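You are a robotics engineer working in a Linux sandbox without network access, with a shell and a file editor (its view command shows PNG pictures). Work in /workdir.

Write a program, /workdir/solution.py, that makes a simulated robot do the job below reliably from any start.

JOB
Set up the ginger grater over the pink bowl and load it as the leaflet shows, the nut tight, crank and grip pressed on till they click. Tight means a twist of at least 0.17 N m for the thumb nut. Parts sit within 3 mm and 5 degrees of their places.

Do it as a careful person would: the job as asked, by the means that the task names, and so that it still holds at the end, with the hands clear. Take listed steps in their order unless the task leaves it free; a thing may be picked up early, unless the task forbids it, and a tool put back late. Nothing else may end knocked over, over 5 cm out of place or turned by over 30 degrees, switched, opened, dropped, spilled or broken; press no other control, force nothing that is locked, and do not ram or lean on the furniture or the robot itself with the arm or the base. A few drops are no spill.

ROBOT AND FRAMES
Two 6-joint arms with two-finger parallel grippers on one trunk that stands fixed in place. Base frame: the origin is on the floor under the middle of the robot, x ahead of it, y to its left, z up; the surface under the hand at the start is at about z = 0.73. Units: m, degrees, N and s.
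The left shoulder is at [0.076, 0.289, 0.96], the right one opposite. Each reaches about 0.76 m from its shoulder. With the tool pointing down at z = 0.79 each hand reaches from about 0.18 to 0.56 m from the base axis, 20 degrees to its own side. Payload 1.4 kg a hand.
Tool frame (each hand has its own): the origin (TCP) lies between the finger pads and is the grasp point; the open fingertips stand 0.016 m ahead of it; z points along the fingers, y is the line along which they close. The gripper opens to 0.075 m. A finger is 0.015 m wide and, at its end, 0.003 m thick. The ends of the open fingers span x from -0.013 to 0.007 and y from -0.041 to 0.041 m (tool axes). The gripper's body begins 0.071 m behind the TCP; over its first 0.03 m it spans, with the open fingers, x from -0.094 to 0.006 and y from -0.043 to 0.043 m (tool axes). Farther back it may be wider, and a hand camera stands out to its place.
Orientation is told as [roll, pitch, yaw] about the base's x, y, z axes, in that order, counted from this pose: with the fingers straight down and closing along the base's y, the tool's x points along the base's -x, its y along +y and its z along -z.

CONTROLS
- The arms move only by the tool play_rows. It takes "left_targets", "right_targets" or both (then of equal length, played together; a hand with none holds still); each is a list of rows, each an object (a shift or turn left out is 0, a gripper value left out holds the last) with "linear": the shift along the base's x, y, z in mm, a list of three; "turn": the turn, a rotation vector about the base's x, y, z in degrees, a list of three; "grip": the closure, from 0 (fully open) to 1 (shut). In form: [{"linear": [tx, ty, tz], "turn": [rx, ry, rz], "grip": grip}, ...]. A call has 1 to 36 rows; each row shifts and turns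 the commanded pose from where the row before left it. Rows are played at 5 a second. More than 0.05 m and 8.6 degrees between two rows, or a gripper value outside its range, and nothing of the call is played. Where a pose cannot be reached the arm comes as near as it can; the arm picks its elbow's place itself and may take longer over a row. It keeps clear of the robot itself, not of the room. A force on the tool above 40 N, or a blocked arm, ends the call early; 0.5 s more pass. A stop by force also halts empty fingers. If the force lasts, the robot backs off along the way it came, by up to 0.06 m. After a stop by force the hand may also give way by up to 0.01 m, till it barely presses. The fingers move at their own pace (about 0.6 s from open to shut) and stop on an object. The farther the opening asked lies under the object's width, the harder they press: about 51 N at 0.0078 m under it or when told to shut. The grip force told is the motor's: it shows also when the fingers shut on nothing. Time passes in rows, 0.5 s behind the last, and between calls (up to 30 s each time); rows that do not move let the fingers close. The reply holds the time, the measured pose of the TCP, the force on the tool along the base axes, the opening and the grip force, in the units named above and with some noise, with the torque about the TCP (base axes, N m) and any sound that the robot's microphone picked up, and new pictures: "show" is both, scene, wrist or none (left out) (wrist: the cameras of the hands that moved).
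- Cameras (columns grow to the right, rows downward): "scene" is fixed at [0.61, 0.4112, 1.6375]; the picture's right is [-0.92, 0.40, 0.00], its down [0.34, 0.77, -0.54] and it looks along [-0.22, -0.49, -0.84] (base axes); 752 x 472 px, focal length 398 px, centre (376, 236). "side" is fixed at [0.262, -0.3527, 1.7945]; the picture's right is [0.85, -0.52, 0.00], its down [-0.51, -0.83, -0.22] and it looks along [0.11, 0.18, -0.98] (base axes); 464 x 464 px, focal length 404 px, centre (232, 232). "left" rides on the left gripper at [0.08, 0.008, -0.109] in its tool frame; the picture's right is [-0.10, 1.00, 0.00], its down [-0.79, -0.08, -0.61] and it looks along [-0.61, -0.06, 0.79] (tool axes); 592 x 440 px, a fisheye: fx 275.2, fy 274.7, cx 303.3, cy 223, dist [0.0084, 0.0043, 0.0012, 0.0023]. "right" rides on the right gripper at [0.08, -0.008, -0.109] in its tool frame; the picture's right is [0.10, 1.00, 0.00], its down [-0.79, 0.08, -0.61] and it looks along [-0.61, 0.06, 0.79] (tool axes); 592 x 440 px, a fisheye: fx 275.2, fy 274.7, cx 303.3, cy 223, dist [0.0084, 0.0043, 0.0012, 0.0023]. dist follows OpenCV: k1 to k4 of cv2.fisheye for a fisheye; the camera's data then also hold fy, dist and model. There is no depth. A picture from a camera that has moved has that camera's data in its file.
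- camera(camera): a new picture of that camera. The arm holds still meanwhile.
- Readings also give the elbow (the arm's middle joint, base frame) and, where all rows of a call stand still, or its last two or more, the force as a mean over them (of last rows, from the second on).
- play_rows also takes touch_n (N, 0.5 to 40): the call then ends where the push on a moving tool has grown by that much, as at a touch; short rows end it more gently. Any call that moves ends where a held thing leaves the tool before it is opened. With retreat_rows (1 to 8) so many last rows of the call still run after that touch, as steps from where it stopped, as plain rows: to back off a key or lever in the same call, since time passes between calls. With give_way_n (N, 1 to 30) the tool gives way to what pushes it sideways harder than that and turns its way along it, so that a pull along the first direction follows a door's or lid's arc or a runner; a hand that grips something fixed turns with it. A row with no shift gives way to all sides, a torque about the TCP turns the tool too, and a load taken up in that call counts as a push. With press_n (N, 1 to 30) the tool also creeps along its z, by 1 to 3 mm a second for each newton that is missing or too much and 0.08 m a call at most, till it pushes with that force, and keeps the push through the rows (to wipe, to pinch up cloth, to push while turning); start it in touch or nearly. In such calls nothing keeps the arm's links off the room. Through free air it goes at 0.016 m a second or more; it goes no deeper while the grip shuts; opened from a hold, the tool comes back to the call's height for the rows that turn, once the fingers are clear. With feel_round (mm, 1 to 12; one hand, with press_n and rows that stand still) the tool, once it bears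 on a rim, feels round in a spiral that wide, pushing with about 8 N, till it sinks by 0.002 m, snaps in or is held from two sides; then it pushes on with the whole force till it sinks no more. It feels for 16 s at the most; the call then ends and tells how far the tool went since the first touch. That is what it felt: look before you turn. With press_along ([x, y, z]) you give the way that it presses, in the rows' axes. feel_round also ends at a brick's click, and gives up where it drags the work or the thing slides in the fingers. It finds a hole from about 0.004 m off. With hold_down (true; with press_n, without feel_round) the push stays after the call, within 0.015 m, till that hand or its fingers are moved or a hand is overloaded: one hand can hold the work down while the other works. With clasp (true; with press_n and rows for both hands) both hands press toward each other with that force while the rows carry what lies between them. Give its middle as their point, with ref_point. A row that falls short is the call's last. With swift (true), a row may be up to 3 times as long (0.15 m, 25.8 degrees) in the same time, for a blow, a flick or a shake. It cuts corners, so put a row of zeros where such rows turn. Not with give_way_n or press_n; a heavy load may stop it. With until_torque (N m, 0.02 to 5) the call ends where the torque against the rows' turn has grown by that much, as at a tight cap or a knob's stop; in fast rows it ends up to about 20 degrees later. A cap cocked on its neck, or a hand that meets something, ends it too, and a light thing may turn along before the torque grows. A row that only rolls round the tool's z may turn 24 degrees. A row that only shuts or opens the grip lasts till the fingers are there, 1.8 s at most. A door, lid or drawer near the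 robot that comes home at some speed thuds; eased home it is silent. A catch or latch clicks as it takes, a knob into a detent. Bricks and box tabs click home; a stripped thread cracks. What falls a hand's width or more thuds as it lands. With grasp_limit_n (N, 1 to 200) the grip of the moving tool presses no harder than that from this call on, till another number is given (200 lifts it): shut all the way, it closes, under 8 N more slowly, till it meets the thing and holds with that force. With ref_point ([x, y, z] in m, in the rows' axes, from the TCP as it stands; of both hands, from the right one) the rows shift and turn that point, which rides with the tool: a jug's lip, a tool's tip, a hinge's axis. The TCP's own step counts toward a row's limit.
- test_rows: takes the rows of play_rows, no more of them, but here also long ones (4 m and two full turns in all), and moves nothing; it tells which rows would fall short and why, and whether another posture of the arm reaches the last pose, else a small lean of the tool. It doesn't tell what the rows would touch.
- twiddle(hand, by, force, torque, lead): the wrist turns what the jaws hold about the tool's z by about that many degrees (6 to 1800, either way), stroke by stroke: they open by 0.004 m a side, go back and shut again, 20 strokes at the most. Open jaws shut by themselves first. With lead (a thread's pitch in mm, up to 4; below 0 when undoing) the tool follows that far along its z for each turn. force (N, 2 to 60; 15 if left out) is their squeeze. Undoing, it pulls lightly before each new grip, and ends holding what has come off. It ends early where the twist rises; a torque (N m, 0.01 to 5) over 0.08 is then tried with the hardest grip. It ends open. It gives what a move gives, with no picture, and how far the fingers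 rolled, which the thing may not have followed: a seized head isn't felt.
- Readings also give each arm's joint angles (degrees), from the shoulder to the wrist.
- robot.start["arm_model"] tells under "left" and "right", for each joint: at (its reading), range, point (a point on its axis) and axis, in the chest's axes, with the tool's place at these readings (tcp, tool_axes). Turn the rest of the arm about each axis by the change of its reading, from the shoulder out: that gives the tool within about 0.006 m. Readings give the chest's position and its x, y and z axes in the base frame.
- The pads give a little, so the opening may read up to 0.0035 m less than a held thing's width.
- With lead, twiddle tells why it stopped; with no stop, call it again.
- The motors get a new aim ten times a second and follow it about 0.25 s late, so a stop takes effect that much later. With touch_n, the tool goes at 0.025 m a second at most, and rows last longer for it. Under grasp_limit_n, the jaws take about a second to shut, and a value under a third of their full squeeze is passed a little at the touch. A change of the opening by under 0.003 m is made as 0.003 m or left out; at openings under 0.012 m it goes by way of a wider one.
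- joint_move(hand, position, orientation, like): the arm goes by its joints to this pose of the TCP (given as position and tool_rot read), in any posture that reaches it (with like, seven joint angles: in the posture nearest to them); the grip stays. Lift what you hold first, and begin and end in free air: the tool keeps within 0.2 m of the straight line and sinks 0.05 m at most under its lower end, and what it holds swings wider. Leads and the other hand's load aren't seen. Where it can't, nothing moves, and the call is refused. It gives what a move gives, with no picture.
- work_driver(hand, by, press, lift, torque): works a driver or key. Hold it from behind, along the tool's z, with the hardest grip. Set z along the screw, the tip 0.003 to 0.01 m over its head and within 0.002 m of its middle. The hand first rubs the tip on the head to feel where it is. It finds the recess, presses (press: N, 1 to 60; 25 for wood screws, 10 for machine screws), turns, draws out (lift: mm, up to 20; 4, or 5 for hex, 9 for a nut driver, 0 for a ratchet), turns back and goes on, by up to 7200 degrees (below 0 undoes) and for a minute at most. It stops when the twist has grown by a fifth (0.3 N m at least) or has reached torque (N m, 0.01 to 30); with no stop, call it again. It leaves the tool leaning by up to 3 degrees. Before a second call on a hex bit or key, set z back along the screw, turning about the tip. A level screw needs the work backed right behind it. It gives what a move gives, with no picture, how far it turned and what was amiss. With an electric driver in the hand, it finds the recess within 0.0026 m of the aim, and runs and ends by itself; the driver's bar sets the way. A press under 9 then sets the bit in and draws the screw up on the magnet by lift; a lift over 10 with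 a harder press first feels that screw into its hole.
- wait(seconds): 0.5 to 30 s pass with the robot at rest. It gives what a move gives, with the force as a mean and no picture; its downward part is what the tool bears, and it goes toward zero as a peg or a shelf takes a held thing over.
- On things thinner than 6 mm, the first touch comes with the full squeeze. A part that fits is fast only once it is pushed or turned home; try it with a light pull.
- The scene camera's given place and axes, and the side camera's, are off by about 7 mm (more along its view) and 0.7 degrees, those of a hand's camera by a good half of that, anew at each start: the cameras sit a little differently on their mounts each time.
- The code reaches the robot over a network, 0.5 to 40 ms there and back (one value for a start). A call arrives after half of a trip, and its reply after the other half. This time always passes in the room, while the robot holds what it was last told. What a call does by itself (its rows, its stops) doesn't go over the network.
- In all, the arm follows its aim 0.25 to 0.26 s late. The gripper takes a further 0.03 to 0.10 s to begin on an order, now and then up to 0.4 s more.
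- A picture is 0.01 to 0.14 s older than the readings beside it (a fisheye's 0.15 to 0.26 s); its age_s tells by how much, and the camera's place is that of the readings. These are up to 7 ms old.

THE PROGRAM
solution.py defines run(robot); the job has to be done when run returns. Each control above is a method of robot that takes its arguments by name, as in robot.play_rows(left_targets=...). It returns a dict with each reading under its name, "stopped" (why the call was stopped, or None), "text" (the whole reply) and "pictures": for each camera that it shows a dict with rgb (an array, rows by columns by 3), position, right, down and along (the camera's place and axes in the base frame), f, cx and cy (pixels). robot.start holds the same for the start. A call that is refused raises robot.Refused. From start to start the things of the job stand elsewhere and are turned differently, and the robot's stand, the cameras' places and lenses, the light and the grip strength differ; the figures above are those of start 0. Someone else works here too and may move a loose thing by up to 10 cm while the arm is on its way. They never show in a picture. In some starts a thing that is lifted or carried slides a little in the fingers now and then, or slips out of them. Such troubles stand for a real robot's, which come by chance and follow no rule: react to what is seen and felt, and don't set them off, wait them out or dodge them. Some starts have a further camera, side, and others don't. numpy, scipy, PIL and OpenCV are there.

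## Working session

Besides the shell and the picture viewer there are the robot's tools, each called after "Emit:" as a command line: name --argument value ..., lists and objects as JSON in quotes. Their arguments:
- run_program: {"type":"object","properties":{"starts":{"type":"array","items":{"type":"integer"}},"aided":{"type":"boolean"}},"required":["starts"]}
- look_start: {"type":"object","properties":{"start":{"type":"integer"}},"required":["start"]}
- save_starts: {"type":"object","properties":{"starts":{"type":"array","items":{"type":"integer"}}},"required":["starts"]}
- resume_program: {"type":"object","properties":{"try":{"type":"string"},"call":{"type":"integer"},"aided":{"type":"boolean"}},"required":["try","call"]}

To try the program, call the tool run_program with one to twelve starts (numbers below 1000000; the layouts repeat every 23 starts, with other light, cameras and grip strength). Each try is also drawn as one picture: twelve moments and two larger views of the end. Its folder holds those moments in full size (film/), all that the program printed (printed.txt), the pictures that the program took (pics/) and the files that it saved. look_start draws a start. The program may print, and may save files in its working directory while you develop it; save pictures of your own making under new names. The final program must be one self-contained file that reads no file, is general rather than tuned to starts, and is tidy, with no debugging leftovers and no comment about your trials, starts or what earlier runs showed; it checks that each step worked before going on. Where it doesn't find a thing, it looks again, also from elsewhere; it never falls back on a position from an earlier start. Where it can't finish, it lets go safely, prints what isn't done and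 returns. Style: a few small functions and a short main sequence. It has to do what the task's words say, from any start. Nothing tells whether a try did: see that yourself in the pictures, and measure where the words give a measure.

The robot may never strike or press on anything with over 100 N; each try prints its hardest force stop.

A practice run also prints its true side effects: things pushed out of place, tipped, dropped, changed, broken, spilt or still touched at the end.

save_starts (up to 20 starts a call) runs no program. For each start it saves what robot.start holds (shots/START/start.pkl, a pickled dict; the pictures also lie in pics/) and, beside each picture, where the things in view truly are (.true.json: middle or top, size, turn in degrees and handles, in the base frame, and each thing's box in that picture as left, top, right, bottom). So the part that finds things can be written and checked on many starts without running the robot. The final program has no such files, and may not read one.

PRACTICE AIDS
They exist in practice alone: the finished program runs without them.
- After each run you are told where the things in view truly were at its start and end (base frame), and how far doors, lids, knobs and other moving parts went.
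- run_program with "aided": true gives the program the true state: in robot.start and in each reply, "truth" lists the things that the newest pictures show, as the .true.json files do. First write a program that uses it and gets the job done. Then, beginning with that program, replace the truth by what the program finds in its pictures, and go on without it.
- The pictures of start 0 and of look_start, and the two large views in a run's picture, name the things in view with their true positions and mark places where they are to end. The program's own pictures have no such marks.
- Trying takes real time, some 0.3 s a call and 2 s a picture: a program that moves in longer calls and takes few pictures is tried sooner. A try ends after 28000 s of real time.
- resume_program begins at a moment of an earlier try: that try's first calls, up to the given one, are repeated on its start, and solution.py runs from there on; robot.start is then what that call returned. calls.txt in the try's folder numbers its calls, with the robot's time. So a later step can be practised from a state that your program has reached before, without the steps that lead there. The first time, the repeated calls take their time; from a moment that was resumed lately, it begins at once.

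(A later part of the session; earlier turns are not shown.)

```bash
cd /workdir; cat src/50_world.py; cat dev/t_gin.py; cat T
```

```text
# ---------------------------------------------------------------- where everything is

STATES, SEEN = 6 * 26, 0.55
HELD, LYING, SWUNG = spread(3, 3, 6, 6, 6, 6), spread(6, 6, 0.3, 0.5, 0.5, 8), spread(0.3, 0.3, 2, 1, 1, 10)


class Frame:
    """A pose that hangs on another one. One Kalman filter keeps the errors of all frames."""

    def __init__(self, parent, place, doubt):
        self.world = parent.world
        self.slot = slice(6 * len(self.world.frames), 6 * len(self.world.frames) + 6)
        self.world.frames.append(self)
        self.put(parent, place, doubt)

    @property
    def pose(self):
        return self.parent.pose @ self.place

    def own_slopes(self):
        return np.eye(6)

    def slopes(self):
        """The frame's step, in its own axes, for each of the filter's errors."""
        slopes = carry(inv(self.place)) @ self.parent.slopes()
        slopes[:, self.slot] += self.own_slopes()
        return slopes

    def slopes_from(self, other):
        return self.slopes() - carry(inv(self.pose) @ other.pose) @ other.slopes()

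    def correct(self, step):
        self.place = self.place @ from_step(step)

    def loosen(self, doubt):
        self.world.doubt[self.slot, self.slot] += doubt

    def put(self, parent, place, doubt):
        self.parent, self.place = parent, place
        self.world.doubt[self.slot] = self.world.doubt[:, self.slot] = 0
        self.world.doubt[self.slot, self.slot] = doubt

    def hang_on(self, parent):
        change = np.eye(STATES)
        change[self.slot] = self.slopes_from(parent)
        self.world.doubt = change @ self.world.doubt @ change.T
        self.parent, self.place = parent, inv(parent.pose) @ self.pose


class Thing(Frame):
    """It hangs on the world while it lies loose, on an arm while it is held, and on another thing once it is fitted.
    It is known by the sum of its sightings, each worth less than 1; the way round that it is taken to lie has a lead on the others."""

    def __init__(self, world, name, kind):
        self.name, self.kind, self.shape, self.known, self.lead = name, kind, kind.shape, 0.0, 0.0
        self.rests, self.fallen = CRADLED[None] if kind is DRUM else kind.rests, False
        super().__init__(world, EYE, spread(0))

    @property
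    def middle(self):
        return at(self.pose, self.shape.middle)

    @property
    def fitted(self):
        return isinstance(self.parent, Thing)

    def in_own_axes(self, doubt):
        """Takes a doubt about the thing's middle, in the room's axes."""
        matrix = carry(inv(self.pose) @ shift(*self.middle))
        return matrix @ doubt @ matrix.T

    def loosen(self, doubt):
        super().loosen(self.in_own_axes(doubt))


class World:
    pose = EYE

    def __init__(self, robot):
        self.robot, self.world, self.frames, self.doubt = robot, self, [], np.zeros((STATES, STATES))
        self.chance, self.reply, self.clicked = np.random.default_rng(0), robot.start, False
        self.arms = self.left, self.right = Arm(self, "left"), Arm(self, "right")
        self.left.other, self.right.other = self.right, self.left
        kinds = dict(base=BASE, bowl=BOWL, drum=DRUM, cradle=CRADLE, housing=HOUSING, column=COLUMN, pusher=PUSHER,
                     crank=CRANK, ginger=GINGER, second_ginger=GINGER, nut=NUT, grip=GRIP, hopper=HOPPER)
        self.things = [Thing(self, name, kind) for name, kind in kinds.items()]
        self.__dict__.update({thing.name: thing for thing in self.things})
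        self.table, self.kept, self.sighted = np.zeros((0, 2)), np.zeros((0, 4, 4)), []

    @property
    def loose(self):
        return [thing for thing in self.things if thing.parent is self and thing is not self.cradle]

    def slopes(self):
        return np.zeros((6, STATES))

    def correct(self, errors):
        for frame in self.frames:
            frame.correct(errors[frame.slot])


def blockers_for(eye, things, arms):
    """The shapes, placed in the camera's frame, that may stand between a camera pose and some things."""
    placed = [(t.shape, t.pose) for t in things[0].world.things if t.known and t not in things and t.kind not in (CRADLE, HOPPER)]
    placed += [(shape, arm.pose @ place) for arm in arms for shape, place in arm.fingers() + [(PALM, EYE)]]
    line = np.vstack([np.linspace(eye[:3, 3], t.middle, 20) for t in things])
    cone = np.hstack([np.linspace(0, norm(t.shape.half), 20) for t in things])
    return [(shape, inv(eye) @ pose) for shape, pose in placed
            if (norm(line - at(pose, shape.middle)) - cone).min() < norm(shape.half)]


def best_fit(view, group, guess, doubt, blockers, start=None):
    """Fits from as many starts as the doubt calls for."""
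    if start is not None:
        return fit(view, group, guess, doubt, start, 0, blockers)
    steps = np.random.default_rng(0).multivariate_normal(np.zeros(6), doubt, 16, check_valid="ignore")
    starts = [guess, guess] + [guess @ from_step(step) for step in steps]
    corners = group[0][0].corners
    moves = view.project(at(np.array(starts), corners)) - view.project(at(guess, corners))
    slip, warp = np.sqrt((moves.mean(1) ** 2).mean()), moves.std(1).mean()
    fits = []
    for start, reaches in zip(starts[:int(min(2 + 3 * warp, 12))], itertools.cycle([(4, 3, 2), (8, 5, 3, 2)])):
        fits.append(fit(view, group, guess, doubt, start, min(4 * slip, 60) * (slip > 1.5), blockers, reaches))
        if fits[-1].merit > 0.88:
            break
    return max(fits, key=lambda found: found.merit)


def picture_noise(view, shape, pose):
    """What a good fit leaves in doubt, however many edges it has."""
    distance, ray, size = norm(at(pose, shape.middle)), unit(inv(pose)[:3, 3] - shape.middle), norm(shape.half)
    blur = 0.25 * distance / view.focal[0]
    noise = spread(blur + 0.003 * size, np.degrees(blur / size) + 0.1)
    noise[:3, :3] += np.outer(ray, ray) * (0.7 * blur * distance / size) ** 2
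    return noise


def observe(view, thing, *company, start=None):
    """Corrects the filter by what a picture shows of a thing, or of several as one body."""
    world, camera = thing.world, view.camera
    guess, slopes = inv(camera.pose) @ thing.pose, thing.slopes_from(camera)
    group = [(t.shape, inv(thing.pose) @ t.pose) for t in (thing, *company)]
    blockers = blockers_for(camera.pose, [thing, *company], world.arms)
    noise = picture_noise(view, thing.shape, guess) + spread(1, 0.5) * bool(company)
    doubt = slopes @ world.doubt @ slopes.T + noise
    found = best_fit(view, group, guess, doubt, blockers, start)
    upsets = {world: thing.in_own_axes(LYING), camera.parent: thing.in_own_axes(HELD), world.drum: SWUNG}
    if found.merit < 0.83 and not company and thing.parent in upsets:
        second = best_fit(view, group, guess, doubt + upsets[thing.parent], blockers)
        if second.merit > max(found.merit + 0.08, SEEN) + 4 / (second.support + 1):
            Frame.loosen(thing, upsets[thing.parent])
            found, doubt = second, doubt + upsets[thing.parent]
    if found.score > SEEN:
        pull = (found.information + inv(doubt)) @ to_step(inv(guess) @ found.pose)
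        doubt = slopes @ world.doubt @ slopes.T + noise * (1 + 8 * max(0.85 - found.score, 0)) ** 2
        gain, left = world.doubt @ slopes.T @ inv(doubt), inv(found.information + inv(doubt))
        world.doubt = world.doubt - gain @ (doubt - left) @ gain.T
        world.doubt = (world.doubt + world.doubt.T) / 2
        world.correct(gain @ left @ pull)
        world.correct(gain @ to_step(inv(thing.pose) @ camera.pose @ guess @ from_step(slopes @ gain @ left @ pull)))
    return found


exec(open('t_dbg.py').read())
for run in sys.argv[1:]:
    w,_=state(run,'10'); g=w.ginger
    for along in (12,-12):
      print(run,along,end=' ')
      for short in (8,11,14,18,22):
        s=Seat(g,w.hopper,ginger_place(along),62,short=short,spare=-5)
        print(short,[round(float(s.costs(a).min()),1) for a in w.arms],end=' ')
      print()
#!/bin/bash
Y='miss\|> twist\| = \|> let_go\|> inspect\|> fetch\|> put_aside\|SNAP\|STEP finding'"${Y:+\\|$Y}" C=${C:-110} /workdir/S "$@"
```

```bash
cd /workdir/dev; cat > t_lost.py <<'E'
exec(open('t_dbg.py').read())
import json
run,tag,name,lo,hi=*sys.argv[1:4],int(sys.argv[4]),int(sys.argv[5])
fs=sorted((f for f in glob.glob(f'../runs/{run}/pics/*.png') if '/000_' not in f),key=lambda f:int(f.split('/')[-1].split('_')[0]))
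_,R_=state(run,tag)
last=R_[3] if len(R_)>3 else R_[0][-1]['k']
print(len(fs),last)
for n,k,cam in sorted({(r['n'],r['k'],r['cam']) for r in R_[0] if lo<=r['n']<=hi}):
    w,_=state(run,tag,n); th=getattr(w,name); lose(th); th.known=0.
    f=fs[k-1+len(fs)-last]
    a=getattr(w,f.split('_')[-1][:-4]); a.loosen(spread(*PLAY)*2)
    p=json.load(open(f[:-3]+'json')); p['rgb']=cv2.imread(f)[...,::-1].copy(); t0=time.time(); scan(View(p,a.camera))
    print(n,cam,f.split('/')[-1],*((round(th.known,2),th.middle.round(),th.pose[2,2].round(1),round(time.time()-t0,1)) if th.known else ()))
E
python3 t_lost.py 054_start46 3 nut 270 378; sed -i 's/(12,-12)/(12.3,-12.3,15)/; s/(8,11,14,18,22)/(19,23,27,32)/' t_gin.py; python3 t_gin.py 054_start63 054_start50 054_start58 054_start60
```

```text
288 288
274 right 311_right.png 0.59 [ 571. -448.  739.] 1.0 2.3
277 left 314_left.png
279 left 316_left.png
281 left 318_left.png
283 left 321_left.png
285 left 323_left.png
288 right 326_right.png
290 right 328_right.png 0.39 [ 568. -450.  742.] -0.0 1.6
292 right 331_right.png
294 right 333_right.png
297 left 336_left.png
299 left 339_left.png
303 left 343_left.png
305 left 345_left.png
308 right 349_right.png
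310 right 351_right.png
312 right 353_right.png 0.38 [ 566. -453.  742.] -0.0 2.2
314 right 356_right.png
317 left 359_left.png
319 left 361_left.png
321 left 363_left.png
323 left 366_left.png
325 left 368_left.png
328 left 371_left.png
331 left 374_left.png
334 left 378_left.png
337 left 381_left.png
339 left 383_left.png
341 left 385_left.png
343 left 388_left.png
346 right 391_right.png
348 right 393_right.png
350 right 395_right.png 0.37 [ 573. -334.  742.] -0.0 2.4
353 right 398_right.png
356 right 402_right.png
359 left 405_left.png
361 left 407_left.png
365 left 411_left.png
367 left 414_left.png
369 left 416_left.png
372 right 419_right.png
374 right 421_right.png
376 right 423_right.png
378 right 426_right.png
054_start63 12.3 19 [4.4, 4.4] 23 [3.5, 3.5] 27 [3.5, 3.5] 32 [3.0, 3.1] 
054_start63 -12.3 19 [4.3, 4.6] 23 [3.4, 3.7] 27 [3.4, 3.7] 32 [2.9, 3.1] 
054_start63 15 19 [inf, inf] 23 [inf, inf] 27 [4.7, 4.4] 32 [4.7, 4.4] 
054_start50 12.3 19 [4.5, 4.7] 23 [3.6, 3.7] 27 [3.6, 3.7] 32 [3.1, 3.2] 
054_start50 -12.3 19 [4.4, 4.9] 23 [3.5, 3.9] 27 [3.5, 3.9] 32 [3.0, 3.4] 
054_start50 15 19 [inf, inf] 23 [inf, inf] 27 [5.3, 4.4] 32 [4.9, 4.4] 
054_start58 12.3 19 [inf, 4.5] 23 [4.0, 3.6] 27 [4.0, 3.6] 32 [3.2, 3.1] 
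054_start58 -12.3 19 [5.9, 4.6] 23 [3.7, 3.7] 27 [3.7, 3.7] 32 [3.2, 3.2] 
054_start58 15 19 [inf, inf] 23 [inf, inf] 27 [5.7, 4.3] 32 [5.4, 4.3] 
054_start60 12.3 19 [4.2, 5.9] 23 [3.3, 5.4] 27 [3.3, 4.5] 32 [2.9, 4.0] 
054_start60 -12.3 19 [4.2, inf] 23 [3.3, 6.8] 27 [3.3, 4.6] 32 [2.8, 4.0] 
054_start60 15 19 [inf, inf] 23 [inf, inf] 27 [4.8, 4.4] 32 [4.5, 4.4] 
```

```bash
cd /workdir; python3 -c "
import cv2,numpy as np
d='runs/054_start46/pics/'
ims=[cv2.imread(d+f) for f in ('311_right.png','328_right.png','353_right.png','398_right.png')]
cv2.imwrite('v/a.png',np.vstack([np.hstack(ims[:2]),np.hstack(ims[2:])]))
"; cat src/30_parts.py; cat src/77_nut.py
```

```text
# ---------------------------------------------------------------- the parts

def both(half, middle=0.0):
    return middle - half, middle + half


def square(half, z, x=0.0, y=0.0):
    return both(half, x), both(half, y), z


def base_shape():
    posts = [lathe([(15.65, 2.9), (31, 2.9)], shift(60, -52.1)), lathe([(15.65, 4), (26.7, 4), (28.2, 2.5)], shift(60, 30), (1,))]
    corners = [[[94.2 * x, 64.1 * y, 9.8, -y * math.sin(a), x * math.cos(a), 0, 5.8, 0, side, 4]]
               for x, y, side in itertools.product((1, -1), repeat=3) for a in np.radians([15, 30, 45, 60, 75])]
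    return Shape([box(both(100), both(69.9), (4, 15.65), 5.8), *posts], [], [ring(shift(-39, 0, 16.4), 34.8, 2.3), *corners], RED, (0, 19))


def bowl_shape():
    wall = [(0, 28), (10, 42), (22, 52), (38, 59), (60, 62)]
    shape = Shape([lathe(wall)], [lathe([(max(h, 3), r - 3) for h, r in wall] + [(99, 59)])], tint=PINK)
    flank = ring(shift(z=48), 25, 50) * (0.4, 0.4, 1, 1, 1, 1, 1, 1, 1, 2)
    shape.lines = np.vstack([ring(shift(z=60), 63.5), flank[flank[:, 8] == 1]])
    shape.half[:2] = 63.5
    return shape


def finger_shape():
    tip, middle, root = ((-5.6, 7.7), (-0.7, 1.75), 12.5), ((-26.7, 8.1), (0.2, 6.3), -14.5), ((-48.6, 8.5), (1.1, 16.7), -40)
    shape = Shape([wedge(middle, tip), wedge(root, middle), wedge(((-66, 9), (1.5, 23), -60), root)], tint=DARK)
    shape.lines = shape.lines[shape.lines[:, 2] > -39.9]
    return shape


def pinch(point, yaw=0.0, bite=8.0, lean=0.0, tilts=range(-180, 180, 10)):
    """Tool poses that close on a point along one line, with the fingertips so far past the point."""
    return [shift(*point) @ turn("z", yaw) @ turn("x", lean) @ turn("z", flip) @ turn("y", 180 + tilt) @ shift(z=bite - 16)
            for flip in (0, 180) for tilt in tilts]


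def half_turn(axis, *point):
    return shift(*point) @ turn(axis, 180) @ inv(shift(*point))


def stances(shape, folds):
    """The ways in which a shape may come to lie when it falls over."""
    points = shape.middle + shape.half * np.random.default_rng(0).uniform(-1, 1, (4000, 3))
    centre, planes = points[shape.gap(points) < 0].mean(0), ConvexHull(shape.corners).equations
    for down in [(0, 0, -1), (1, 0, 0), (0, 1, 0), (-1, 0, 0), (0, -1, 0), (0, 0, 1)][:{1: 6, 2: 3}.get(folds, 2)]:
        for _ in range(9):
            *down, offset = planes[np.argmin(planes[:, :3] @ down / (planes[:, :3] @ centre + planes[:, 3]))]
        roll = math.degrees(math.atan2(down[1], down[0])) * (folds < 4)
        yield shift(z=-offset) @ turn("y", math.degrees(math.acos(-round(down[2], 6)))) @ turn("z", -roll)


def stance_near(rests, pose):
    """Which of the rests a pose is nearest to, and that rest turned as the pose is."""
    way = np.argmax(rests[:, 2, :3] @ pose[2, :3])
    return way, turn("z", yaw_of(pose @ inv(rests[way]))) @ rests[way]


class Kind:
    """What is known of a part beforehand. It looks the same so many folds round its z, and goes into place down its z.
    Its twin is the half turn after which it looks nearly the same."""

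    def __init__(self, shape, pinches=(), folds=1, rests=(EYE,), squeeze=200, twin=None, weight=0.3):
        self.shape, self.rests, self.squeeze, self.twin, self.weight = shape, np.array(rests), squeeze, twin, weight
        self.folds = turn("z", np.arange(folds) * 360 / folds)
        self.falls = np.array([*rests, *(s for s in stances(shape, folds) if abs(s[2, 2] - rests[0][2, 2]) > 0.3)])
        self.grasps = np.array([grasp for _, grasps in pinches for grasp in grasps])
        self.widths = np.array([width for width, grasps in pinches for _ in grasps])
        points = np.vstack([shape.corners, shape.lines[:, :3]])
        self.skin = points[np.unique((points / 14).round(), axis=0, return_index=True)[1]]


ROUND = 24
FINGER = finger_shape()
PALM = Shape([box((-94, 6), both(43), (-85, -62)), lathe([(-200, 30), (-85, 30)], shift(-44))])
BASE = Kind(base_shape(), twin=half_turn("z"))
BOWL = Kind(bowl_shape(), [(4, pinch((59.5, 0, 52), 90, lean=8))], ROUND, squeeze=25, weight=1.2)
COLUMN = Kind(Shape([slab(both(18), both(53), (0, 6), 8), box(both(16), both(15, 11), (3.4, 52), 2.6),
                     box(*square(10.1, (52, 67.9), y=11)), wedge(square(10.1, 67.9, y=11), square(8, 70, y=11))],
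                    [lathe([(0, 4.6), (6, 4.6)], shift(y=41)), lathe([(0, 3.6), (6, 3.6)], shift(y=-41))],
                    tint=RED, tinted=(-1, 52.5)),
              [(30, pinch((0, 11, 40))), (32, pinch((0, 11, 40), 90))], twin=half_turn("z", 0, 11), weight=2)
NUT = Kind(Shape([lathe([(0, 8), (6.4, 8)]), lathe([(6.4, 12.1), (19, 12.1)])], [lathe([(0, 2.9), (19, 2.9)])], tint=TAN, matt=False),
           [(24.2, pinch((0, 0, 13), bite=7)), (24.2, pinch((0, 0, 13), bite=4, tilts=range(30, 331, 5)))], ROUND)
NUT.falls = np.array([*NUT.falls, half_turn("x", 0, 0, 9.5)])
BARREL = shift(z=52.3) @ turn("y", 90)
HOUSING = Kind(Shape([lathe([(-39.3, 30), (39.3, 30)], BARREL), box((-37, 34.06), both(20.9), (67.3, 97)),
                      box((-14.5, 25.6), both(17.5), (0, 21))],
                     [lathe([(-39.3, 25.76), (34, 25.76)], BARREL), lathe([(34, 8.5), (39.3, 8.5)], BARREL),
                      box((-33.9, 31), both(17.8), (83.6, 97)), box(both(28.8, -1.5), both(14.6), (52.3, 83.6)),
                      wedge(square(12, 0, 5.5), square(10.4, 2, 5.5)), box(*square(10.4, (2, 18), 5.5))], tint=RED),
               [(41.8, pinch((0, 0, 88))), (60, pinch((0, 0, 52.3))), (40.1, pinch((5.5, 0, 10), 90, bite=0)),
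                *((3.1, pinch((x, 0, 93), 90, bite=4)) for x in (32.5, -35.5))],
               twin=half_turn("z"), weight=1.6)
DRUM = Kind(Shape([lathe([(36.5, 28.5), (58.5, 28.5)]), lathe([(-33.4, 25.3), (36.5, 25.3)]),
                   lathe([(-44.6, 7.5), (-33.4, 7.5)]), box(*square(5.05, (-58.5, -44.6)))],
                  [lathe([(-31, 22.9), (58.5, 22.9)], creases=(1,))], [ring(shift(z=-31), 25.3)], DARK, (36, 59)),
            [(57, pinch((0, 0, 49), yaw)) for yaw in range(0, 90, 15)]
            + [(50.6, pinch((0, 0, -26), yaw, 1.5, tilts=[*range(115, 150, 5), *range(215, 250, 5)])) for yaw in (-5, 0, 5)],
            4, [shift(z=28.5) @ turn("y", -90), shift(z=26.8) @ turn("y", -87.4)], weight=1.3)
DRUM.shape.patches.append(circle(shift(z=-33), 25.3, 24))
CRANK = Kind(Shape([box(*square(12, (0, 18))), box((12, 56), both(8), (0, 14)),
                    lathe([(0, 8), (14, 8)], shift(56)), lathe([(14, 4), (29.7, 4)], shift(56))],
                   [wedge(square(6.8, 0), square(5.3, 1.5)), box(*square(5.3, (1.5, 13)))], tint=DARK, tinted=(-1, 18.5)),
             [*((14, pinch((x, 0, 7), bite=4, lean=90)) for x in (32, 37, 42)), (18, pinch((0, 0, 9), bite=4, lean=90)),
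              *((8, pinch((56, 0, 24), yaw, bite=3)) for yaw in range(0, 180, 10))],
             rests=[shift(z=13) @ turn("y", 5.2) @ turn("x", side) for side in (90, -90)], twin=half_turn("x", 0, 0, 7))
GRIP = Kind(Shape([lathe([(0, 11.9), (16.4, 11.9)], creases=(0,)), lathe([(16.4, 11.9), (26.8, 12.7), (33, 9.1)], creases=(1, 2))],
                  [lathe([(0, 5.8), (1.5, 4.2)]), lathe([(1.5, 4.2), (15, 4.2)], creases=())], tint=TAN),
            [(25, pinch((0, 0, 13), bite=7, tilts=range(-180, 180, 5)))], ROUND, [shift(z=11.9) @ turn("y", 88.5)], twin=half_turn("x", 0, 0, 16.5))
HOPPER = Kind(Shape([box(both(32), both(17.55), (0, 56))], [box(both(28.9), both(14.45), (0, 56))], tint=GLASS, matt=False),
              [(35.1, pinch((0, 0, 44))), (64, pinch((0, 0, 44), 90))], 2, squeeze=20)
GINGER = Kind(Shape([lathe([(0, 11.4), (36, 11.4)])], tint=TAN),
              [(22.8, pinch((0, 0, 33), bite=4, tilts=range(-60, 61, 5)) @ shift(-2.5)), (22.8, pinch((0, 0, 27), bite=5))], ROUND, squeeze=6)
PUSHER = Kind(Shape([box(both(28), both(13.6), (2, 45)), wedge((both(26), both(11.6), 0), (both(28), both(13.6), 2)),
                     wedge((both(28), both(13.6), 45), (both(26), both(11.6), 47)),
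                     lathe([(47, 8), (56.5, 12.9), (66.8, 12.9), (69, 10)], creases=(1, 2))], tint=TAN),
              [(27.2, pinch((0, 0, 39), bite=7)), (56, pinch((0, 0, 39), 90, bite=7))], 2, weight=0.7)
POSTS = np.array([(60, 30, 25), (60, -52.1, 25)])
POST_HOLDS = [Kind(BASE.shape, [(width, pinch(post, yaw, 5, tilts=range(-40, 41, 10))) for yaw in range(0, 180, 15)])
              for post, width in zip(POSTS, (8, 5.8))]
HUB_PRESS = Kind(CRANK.shape, [(0, pinch((0, 0, 28), yaw, 0, lean, (-15, 0, 15))) for yaw in range(0, 180, 15) for lean in (-30, -15, 0, 15, 30)])
GRIP_CLAMP = Kind(Shape([lathe([(0, 12.5), (26, 12.5)])]), [(47, pinch((0, 0, z), bite=6, lean=90)) for z in (5, 8)])
TOWER = Shape([box((-103, 100), both(70), (0, 76)), box((-10, 150), both(35), (0, 210))])
CRADLED = shift(9, 0, 34) @ turn("y", -90)
CRADLE = Kind(Shape([box(both(45), both(34), (0, 24))], tint=TAN), folds=2)


# ---------------------------------------------------------------- the thumb nut

UPRIGHT = NUT.grasps[:, 2, 2] < -0.999


def free_arc(arm, seat, grasp):
    """The longest clockwise run of turns, from the nut's seat, that the hand can make round it."""
    angles = np.arange(0, -720, -5)
    joints = arm.joints_for(seat.pose @ turn("z", angles) @ grasp)
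    hand, bowl = hand_balls(arm.links(joints)[-1], 31), arm.world.bowl
    free = (slack(joints) > 5) & (gap_to(obstacles(arm.world, seat.thing), *hand) > 2) & (gap_to([(bowl.shape, bowl.pose)], *hand) > 8)
    runs = [[angle for angle, _ in run] for good, run in itertools.groupby(zip(angles, free), lambda pair: pair[1]) if good]
    return max(runs, key=len, default=[0])


def twist(arm, axis, angle, push, stride=8):
    """Turns the tool clockwise round the z of a pose, and pushes down that z meanwhile. Tells the twist in N m that is left on it."""
    angles = np.linspace(0, -angle, 2 + int(abs(angle) / stride))
    goals = arm.joints_for(axis @ turn("z", angles) @ inv(axis) @ arm.pose)
    play({arm: goals + arm.strain(goals, -push * axis[:3, 2])})
    return (arm.aim - arm.read)[5] * STIFFNESS[5] / 1000


def start_nut(arm, seat):
    """Sets the held nut on the stud and turns it till a light pull no longer lifts it."""
    for _ in range(4):
        arc = free_arc(arm, seat, inv(seat.thing.place))
        seat.fold = seat.fold @ turn("z", arc[0])
        travel(arm, arm.joints_for(seat.over(seat.depth + 16)))
        enter(arm, seat, seat.depth - 4)
        rest(arm.other)
        twist(arm, seat.pose, arc[0] - arc[-1], 4)
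        drive({arm: arm.read})
        if slide(arm, seat.up, 7, 2) < 4:
            return seat.thing.hang_on(seat.host)
        glide(arm, shift(z=10) @ arm.pose)
    raise Setback("the nut does not catch its thread")


def regrip_nut(arm, seat, angle, squeeze):
    drive({arm: arm.read})
    set_jaws(arm, 32)
    tool = seat.pose @ shift(z=1.5) @ turn("z", angle) @ NUT.grasps[UPRIGHT][0]
    twist(arm, seat.pose, wrap(yaw_of(arm.pose) - yaw_of(tool) + 90) - 90, 0)
    settle(arm, tool, 1.2, 3)
    set_jaws(arm, 0, squeeze)
    if arm.width < 20:
        raise Setback("the fingers missed the nut")


def tighten(arm, seat):
    """Runs the nut down with a grip that slips before the thread suffers, and then measures the twist.
    The wrist's own friction adds up to 0.2 N m to what is measured."""
    arc, twists = free_arc(arm, seat, NUT.grasps[UPRIGHT][0]), [0, 0]
    if not arm.busy:
        take_hold(arm, seat.thing, inv(seat.thing.pose) @ seat.pose @ shift(z=1.5) @ turn("z", arc[0]) @ NUT.grasps[UPRIGHT][0], 24.2)
    for stroke in range(2800 // max(arc[0] - arc[-1] - 8, 25)):
        regrip_nut(arm, seat, arc[0], 35)
        if stroke % 8 == 7:
            look(arm, seat.host)
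        if twist(arm, seat.pose, arc[0] - arc[-1] - 5 * (stroke % 3), 0) > 0.17:
            regrip_nut(arm, seat, arc[0], 200)
            twists.append(0)
            for _ in itertools.takewhile(lambda _: twists[-1] < 0.48, arc[1:]):
                twists[-1] = max(twists[-1], twist(arm, seat.pose, 5, 0))
            if twists[-1] >= 0.48 or min(twists[-3:]) > 0.37:
                return
    raise Setback("the nut does not get tight")


def fit_nut(world):
    seat = Seat(world.nut, world.base, shift(60, -52.1, 22.4), 9.3, handicap=np.where(UPRIGHT, 0, np.inf))
    arm = seat.arm = max(world.arms, key=lambda arm: len(free_arc(arm, seat, NUT.grasps[UPRIGHT][0])))
    if not world.nut.fitted:
        start_nut(fetch(world.nut, seat.costs), seat)
    tighten(arm, seat)
    let_go(arm)
    confirm(seat)
```

View /workdir/v/a.png

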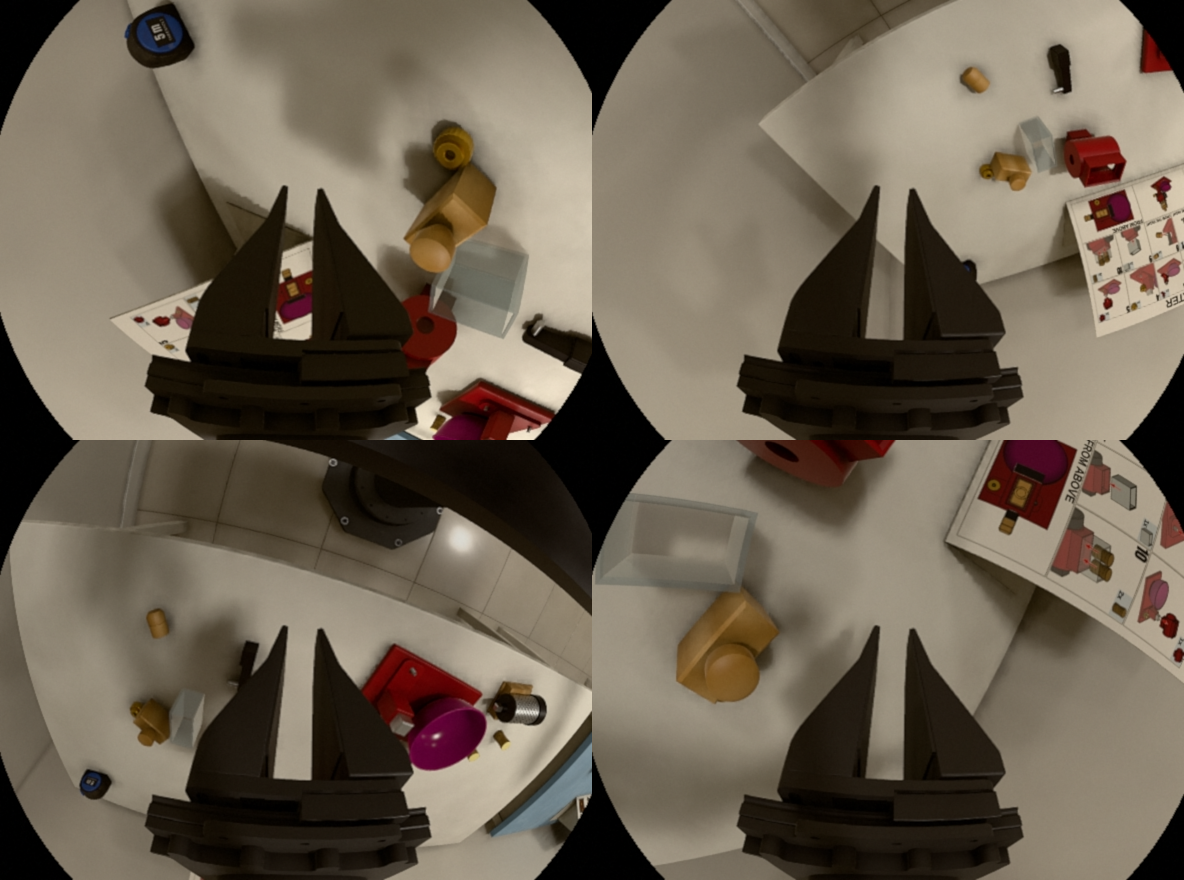

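```bash
cd /workdir/dev; cat > t_lost2.py <<'E'
exec(open('t_dbg.py').read())
import json
w,R_=state('054_start46','3',274); th=w.nut; lose(th); th.known=0.
f='../runs/054_start46/pics/311_right.png'
a=w.right; a.loosen(spread(*PLAY)*2)
p=json.load(open(f[:-3]+'json')); p['rgb']=cv2.imread(f)[...,::-1].copy(); v=View(p,a.camera)
_t=take_in
def take_in(view,found):
    print([(round(s[0],2),[t.name for t in w.things if t.kind is s[1]][0],s[2][2,2].round(1),s[3][:3,3].round()) for s in found[:8]])
    _t(view,found)
scan(v)
cv2.imwrite('../v/a.png',cv2.resize(np.hstack([p['rgb'][100:300,380:540,::-1],np.repeat(np.clip(v.tints[TAN][100:300,380:540,None]*80,0,255),3,2).astype(np.uint8)]),None,fx=3,fy=3))
E
python3 t_lost2.py; cat ../src/40_vision.py
```

```text
[(np.float64(0.47), 'hopper', np.float64(1.0), array([158.,  33., 197.])), (np.float64(0.37), 'hopper', np.float64(1.0), array([158.,  33., 198.])), (np.float64(0.36), 'hopper', np.float64(1.0), array([158.,  34., 193.]))]
[(np.float64(0.48), 'nut', np.float64(1.0), array([104., -55., 161.])), (np.float64(0.47), 'nut', np.float64(-1.0), array([ 89., -40., 148.])), (np.float64(0.47), 'nut', np.float64(-1.0), array([ 89., -40., 148.])), (np.float64(0.47), 'nut', np.float64(-1.0), array([ 89., -40., 148.])), (np.float64(0.47), 'nut', np.float64(-1.0), array([ 89., -40., 148.])), (np.float64(0.47), 'nut', np.float64(-1.0), array([ 89., -40., 148.])), (np.float64(0.47), 'nut', np.float64(-1.0), array([ 89., -40., 148.])), (np.float64(0.47), 'nut', np.float64(-1.0), array([ 89., -40., 148.]))]
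[(np.float64(0.59), 'nut', np.float64(1.0), array([104., -55., 160.])), (np.float64(0.58), 'nut', np.float64(-1.0), array([ 89., -40., 148.])), (np.float64(0.58), 'nut', np.float64(-1.0), array([ 89., -40., 148.])), (np.float64(0.58), 'nut', np.float64(-1.0), array([ 89., -40., 148.])), (np.float64(0.58), 'nut', np.float64(-1.0), array([ 89., -40., 148.])), (np.float64(0.58), 'nut', np.float64(-1.0), array([ 89., -40., 148.])), (np.float64(0.58), 'nut', np.float64(-1.0), array([ 89., -40., 148.])), (np.float64(0.58), 'nut', np.float64(-1.0), array([ 89., -40., 148.]))]
# ---------------------------------------------------------------- fitting shapes to pictures

def ramp(values, none, full):
    return np.clip((values - none) / (full - none), 0, 1)


def tints_of(rgb):
    """How much each pixel is of each tint (1 is plainly so), taking the bright parts of the picture for white."""
    coarse = rgb[::8, ::8].reshape(-1, 3).astype(np.float32)
    white = np.median(coarse[coarse.sum(1) >= np.percentile(coarse.sum(1), 65)], 0) + 0.1
    hue, depth, light = cv2.split(cv2.cvtColor(cv2.GaussianBlur(rgb / white, (0, 0), 0.7), cv2.COLOR_RGB2HSV))
    hues = [3 * ramp(abs(wrap(hue - middle)), 22, 13) * ramp(depth, least, least + 0.5) * ramp(light, 0.04, 0.12)
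            for middle, least in ((1, 0.2), (-40, 0.2), (43, 0.12 + 0.2 * ramp(light, 0.8, 0.3)))]
    red, green, blue = cv2.split(cv2.GaussianBlur(rgb / white, (0, 0), 1.5))
    glass = 2 * ramp((green + blue) / (2 * red + 0.01), 1.0, 1.08) * ramp(light, 0.2, 0.35)
    return np.array([np.ones_like(hue), *hues, 2 * ramp(light, 0.5, 0), glass])


class View:
    """One picture, with its lens and the frame of its camera."""
    numbers = itertools.count()

    def __init__(self, picture, camera):
        self.rgb, self.tints, self.camera, self.number = picture["rgb"], tints_of(picture["rgb"]), camera, next(View.numbers)
        self.focal = np.array([picture["f"], picture.get("fy", picture["f"])])
        self.centre = np.array([picture["cx"], picture["cy"]]) - 0.5
        self.bend = np.r_[picture["dist"][::-1], 1] if picture.get("model") == "fisheye" else None
        self.size = np.array(self.rgb.shape[1::-1])
        mix = np.array([[0.5, 0.6, 0.4], [1.3, -1.3, 0], [0.7, 0.7, -1.4]], np.float32)
        self.tones = cv2.transform(self.rgb.astype(np.float32), mix)
        self.grain = float(np.median(norm(self.tones - cv2.blur(self.tones, (3, 3)))[:200, 150:450]))

    def project(self, points):
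        """Pixels of points that are given in the camera's frame."""
        if self.bend is None:
            return points[..., :2] / np.maximum(points[..., 2:], 1e-6) * self.focal + self.centre
        off = norm(points[..., :2]) + 1e-9
        angle = np.minimum(np.arctan2(off, points[..., 2]), 1.6)
        return points[..., :2] * (angle * np.polyval(self.bend, angle ** 2) / off)[..., None] * self.focal + self.centre

    def rays(self, pixels):
        flat = (np.asarray(pixels, float) - self.centre) / self.focal
        if self.bend is None:
            return unit(np.concatenate([flat, np.ones_like(flat[..., :1])], -1))
        angle = bent = norm(flat)
        for _ in range(4):
            angle = bent / np.polyval(self.bend, angle ** 2)
        return np.concatenate([unit(flat) * np.sin(angle)[..., None], np.cos(angle)[..., None]], -1)

    def shows(self, pixels, margin=4):
        inside = ((pixels > margin) & (pixels < self.size - 1 - margin)).all(-1)
        return inside if self.bend is None else inside & (norm(pixels - self.centre) < 305 - margin)


def sample(image, pixels):
    pixels = pixels.astype(np.float32)
    return cv2.remap(image, pixels[..., 0], pixels[..., 1], cv2.INTER_LINEAR, borderMode=cv2.BORDER_REPLICATE)


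def visible_lines(view, group, pose, blockers=()):
    """Points, pixels, normals, weights and tints of the lines of a group of (shape, place) at a pose in the camera's frame."""
    eye = inv(pose)[:3, 3]
    found = [(place, *shape.outline(at(inv(place), eye))) for shape, place in group]
    points = np.vstack([at(place, p) for place, p, *_ in found])
    ways = np.vstack([w @ place[:3, :3].T for place, _, w, *_ in found])
    lengths, tints = np.hstack([f[3:] for f in found])
    pixels = view.project(at(pose, points))
    tangents = (view.project(at(pose, points + 0.1 * ways)) - pixels) * 10
    weights = np.minimum(norm(tangents) * lengths / 4, 1)
    keep = np.flatnonzero(view.shows(pixels) & (weights > 0.08))
    for shape, place in [(s, pose @ p) for s, p in group] + list(blockers):
        keep = keep[~shape.hides(inv(place)[:3, 3], at(inv(place) @ pose, points[keep]))]
    return points[keep], pixels[keep], unit(tangents[keep])[:, ::-1] * (1, -1), weights[keep], tints[keep]


def crowded(pixels, normals):
    """Which line samples have another line so close beside them that the two blur into one."""
    apart = (pixels[None] - pixels[:, None]).astype(np.float32)
    across = abs(apart[..., 0] * normals[:, None, 0] + apart[..., 1] * normals[:, None, 1])
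    along = abs(apart[..., 0] * normals[:, None, 1] - apart[..., 1] * normals[:, None, 0])
    return ((across > 0.7) & (across < 2.6) & (along < 2.5) & (abs(normals @ normals.T) > 0.9)).any(1)


def edges_across(view, pixels, normals, tints, reach):
    """Offsets and strengths of the edges that cross each normal, and how well one of their sides has the right tint."""
    steps = np.arange(-reach - 2.5, reach + 2.6, 0.5)
    spots = pixels[:, None] + steps[:, None] * normals[:, None]
    aside = (normals[:, ::-1] * (1, -1))[:, None]
    profile = sum(sample(view.tones, spots + s * aside) for s in (-1.5, -0.5, 0.5, 1.5)) / 4
    slope = norm(cv2.filter2D(profile, -1, np.array([[-0.12, -0.35, -0.35, 0, 0.35, 0.35, 0.12]], np.float32)))[:, 3:-3]
    before, peak, after = slope[:, :-2], slope[:, 1:-1], slope[:, 2:]
    offsets = steps[4:-4] + 0.25 * np.clip((after - before) / np.maximum(2 * peak - before - after, 1e-6), -1, 1)
    strengths = np.where((peak >= before) & (peak > after), np.maximum(peak - 0.5 * view.grain - 1, 0), 0)
    tinted = sample(view.tints.reshape(-1, view.size[0]), spots + np.outer(tints, (0, view.size[1]))[:, None])
    return offsets, strengths, 0.2 + 0.8 * np.maximum(tinted[:, :-8], tinted[:, 8:]).clip(0, 1)


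def best_shift(view, pixels, normals, weights, reach):
    """The shift in the picture that lays most of the lines on edges of their own direction, and how well."""
    stride = 1 + len(pixels) // 250
    pixels, normals, weights = pixels[::stride], normals[::stride], weights[::stride]
    if not hasattr(view, "edge_ways"):
        smooth = cv2.GaussianBlur(view.tones, (0, 0), 1.2)
        dx, dy = cv2.Sobel(smooth, -1, 1, 0) / 8, cv2.Sobel(smooth, -1, 0, 1) / 8
        power = (dx * dx + dy * dy).sum(-1)
        soft = np.sqrt(power) * (np.sqrt(power) + 3 + 0.3 * view.grain) + 1e-6
        view.edge_ways = cv2.GaussianBlur(np.dstack([(dx * dx - dy * dy).sum(-1), 2 * (dx * dy).sum(-1)]) / soft[..., None], (0, 0), 1)
    steps = np.arange(-reach, reach + 0.1, 2.0)
    moves = np.array(list(itertools.product(steps, steps)))
    doubled = np.c_[normals[:, 0] ** 2 - normals[:, 1] ** 2, 2 * normals[:, 0] * normals[:, 1]] * weights[:, None]
    scores = sample(view.edge_ways, moves[:, None] + pixels).reshape(len(moves), -1) @ doubled.ravel() / weights.sum()
    best = np.argmax(scores * (1 - 0.1 * (norm(moves) / reach) ** 2))
    return moves[best], scores[best]


class Fit:
    """A pose in the camera's frame, what the picture tells of it (in the body's axes), and the share of lines found."""

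    def __init__(self, pose, information=np.zeros((6, 6)), score=0.0, support=0.0, surprise=0.0):
        self.pose, self.information, self.score, self.support = pose, information, score, support
        self.merit = score - 0.003 * surprise


def fit(view, group, guess, doubt, start, search=0, blockers=(), reaches=(5, 3, 2)):
    """Lays the group's lines on the picture's edges. The doubt tells how far off the guess may be, in its own axes."""
    pose, result, prior = start, Fit(guess), inv(doubt)
    for reach in ((search,) if search else ()) + tuple(reaches):
        points, pixels, normals, weights, tints = visible_lines(view, group, pose, blockers)
        if weights.sum() < 5:
            return Fit(guess)
        if search:
            old, new = view.rays([pixels.mean(0), pixels.mean(0) + best_shift(view, pixels, normals, weights, search)[0]])
            pose, search = shift(*(new - old) * norm(at(pose, points.mean(0)))) @ pose, 0
            continue
        weights = weights * np.where(crowded(pixels, normals), 0.2, 1)
        offsets, strengths, tinted = edges_across(view, pixels, normals, tints, reach)
        slopes = np.stack([((view.project(at(pose @ from_step(d), points)) - pixels) * normals).sum(1) * 100
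                           for d in np.eye(6) / 100], 1)
        drift, step, rows = to_step(inv(guess) @ pose), np.zeros(6), np.arange(len(points))
        for width in np.geomspace(reach * 0.7, max(reach * 0.2, 0.5), 6):
            misses = offsets - (slopes @ step)[:, None]
            best = np.argmax(tinted * np.sqrt(strengths) / (1 + (misses / (2 * width)) ** 2), 1)
            clear = strengths[rows, best] / (strengths[rows, best] + view.grain + 3)
            agree = 1 / (1 + (misses[rows, best] / width) ** 2) ** 2
            weighted = slopes.T * weights * clear * tinted[rows, best] * agree / width ** 2 / 2
            step = np.linalg.solve(weighted @ slopes + prior, weighted @ offsets[rows, best] - prior @ drift)
        pose, drift = pose @ from_step(step), drift + step
        found = np.minimum(2 * clear, 1) * tinted[rows, best] * (abs(misses[rows, best]) < 0.9)
        murky = sample(view.tints[DARK], pixels + np.multiply.outer((-2, 2), normals)).min(0) > 1
        expected = weights @ np.where(murky, np.maximum(found, 0.35), 1) + 1
        result = Fit(pose, weighted @ slopes, weights @ found / expected, weights @ found, drift @ prior @ drift)
    return result
```

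View /workdir/v/a.png

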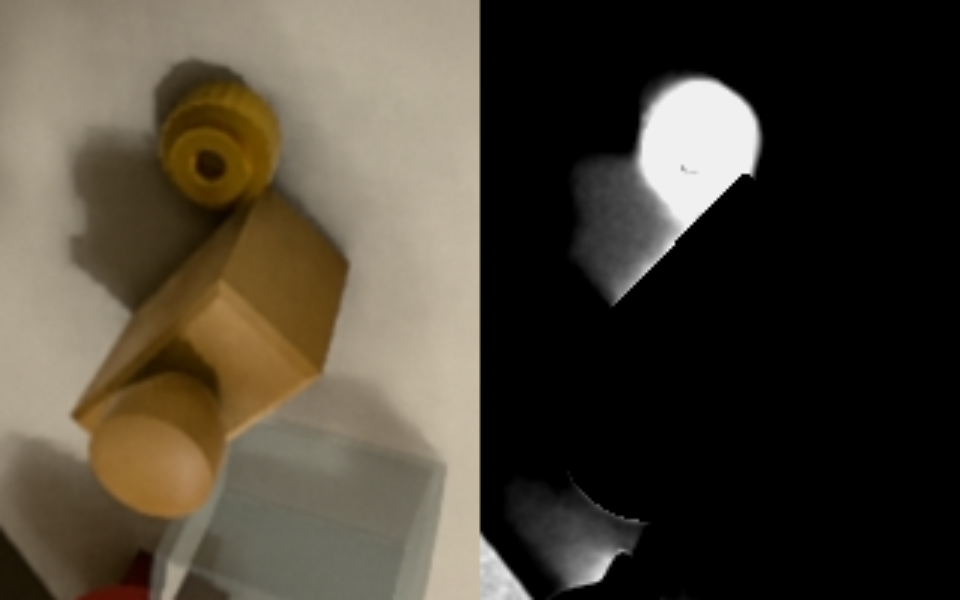

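```bash
cd /workdir/dev; python3 - <<'E'
from sub import *
sub('70',"(1 if way < len(thing.kind.rests) else 0.93)","(1 if way < len(thing.kind.rests) else 1.05 if thing.kind is NUT else 0.93)")
sub('79',"""    for arm in world.arms * 2:
        rest(arm.other)
        point_camera(arm, hopper.middle""","""    free = [x for x in range(-16, 17, 4) if all(abs(x - t) > 18 for t in taken)]
    for arm in world.arms * 2 if free else ():
        rest(arm.other)
        point_camera(arm, hopper.middle""")
sub('79',"ginger_place(x) for x in range(-16, 17, 4) if all(abs(x - t) > 18 for t in taken)}","ginger_place(x) for x in free}")
E
./F 0 5 11; cat m.py | head -60; python3 build.py m
```

```text
5 calls 463 drags 1 downs 2 lim 0 site [428.  60.] -93.0 24s []
0 calls 548 drags 3 downs 5 lim 0 site [428. -39.] -101.0 37s []
11 calls 503 drags 2 downs 3 lim 0 site [424.  18.] -105.0 25s []

_pd=plan_drags
def plan_drags(w,b):
    r=_pd(w,b); log('plan',w.base.pose[:2,3],yaw_of(w.base.pose),*[(p,round(s[-1].real),round(s[-1].imag),round(np.angle(h[-1],deg=True))) for p,s,h in r[0]],r[1]); return r
_attempt,_steps=attempt,steps
_STOP=None
def attempt(w,name,step,arg):
    log('STEP',name); ok=_attempt(w,name,step,arg)
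    if step is survey: log(*[f'{t.name[:4]} {t.known:.1f}/{t.lead:.2f}' for t in w.loose])
    if not ok: snap(w,'x')
    if ok: snap(w,str([s[0] for s in _steps(w)].index(name)))
    return ok and name!=_STOP
def steps(w):
    _D.world=w
    if _RESUME: restore(w,_RESUME[1])
    return _steps(w)[_RESUME[2]+1 if _RESUME else 0:]
run=harness(run)
```

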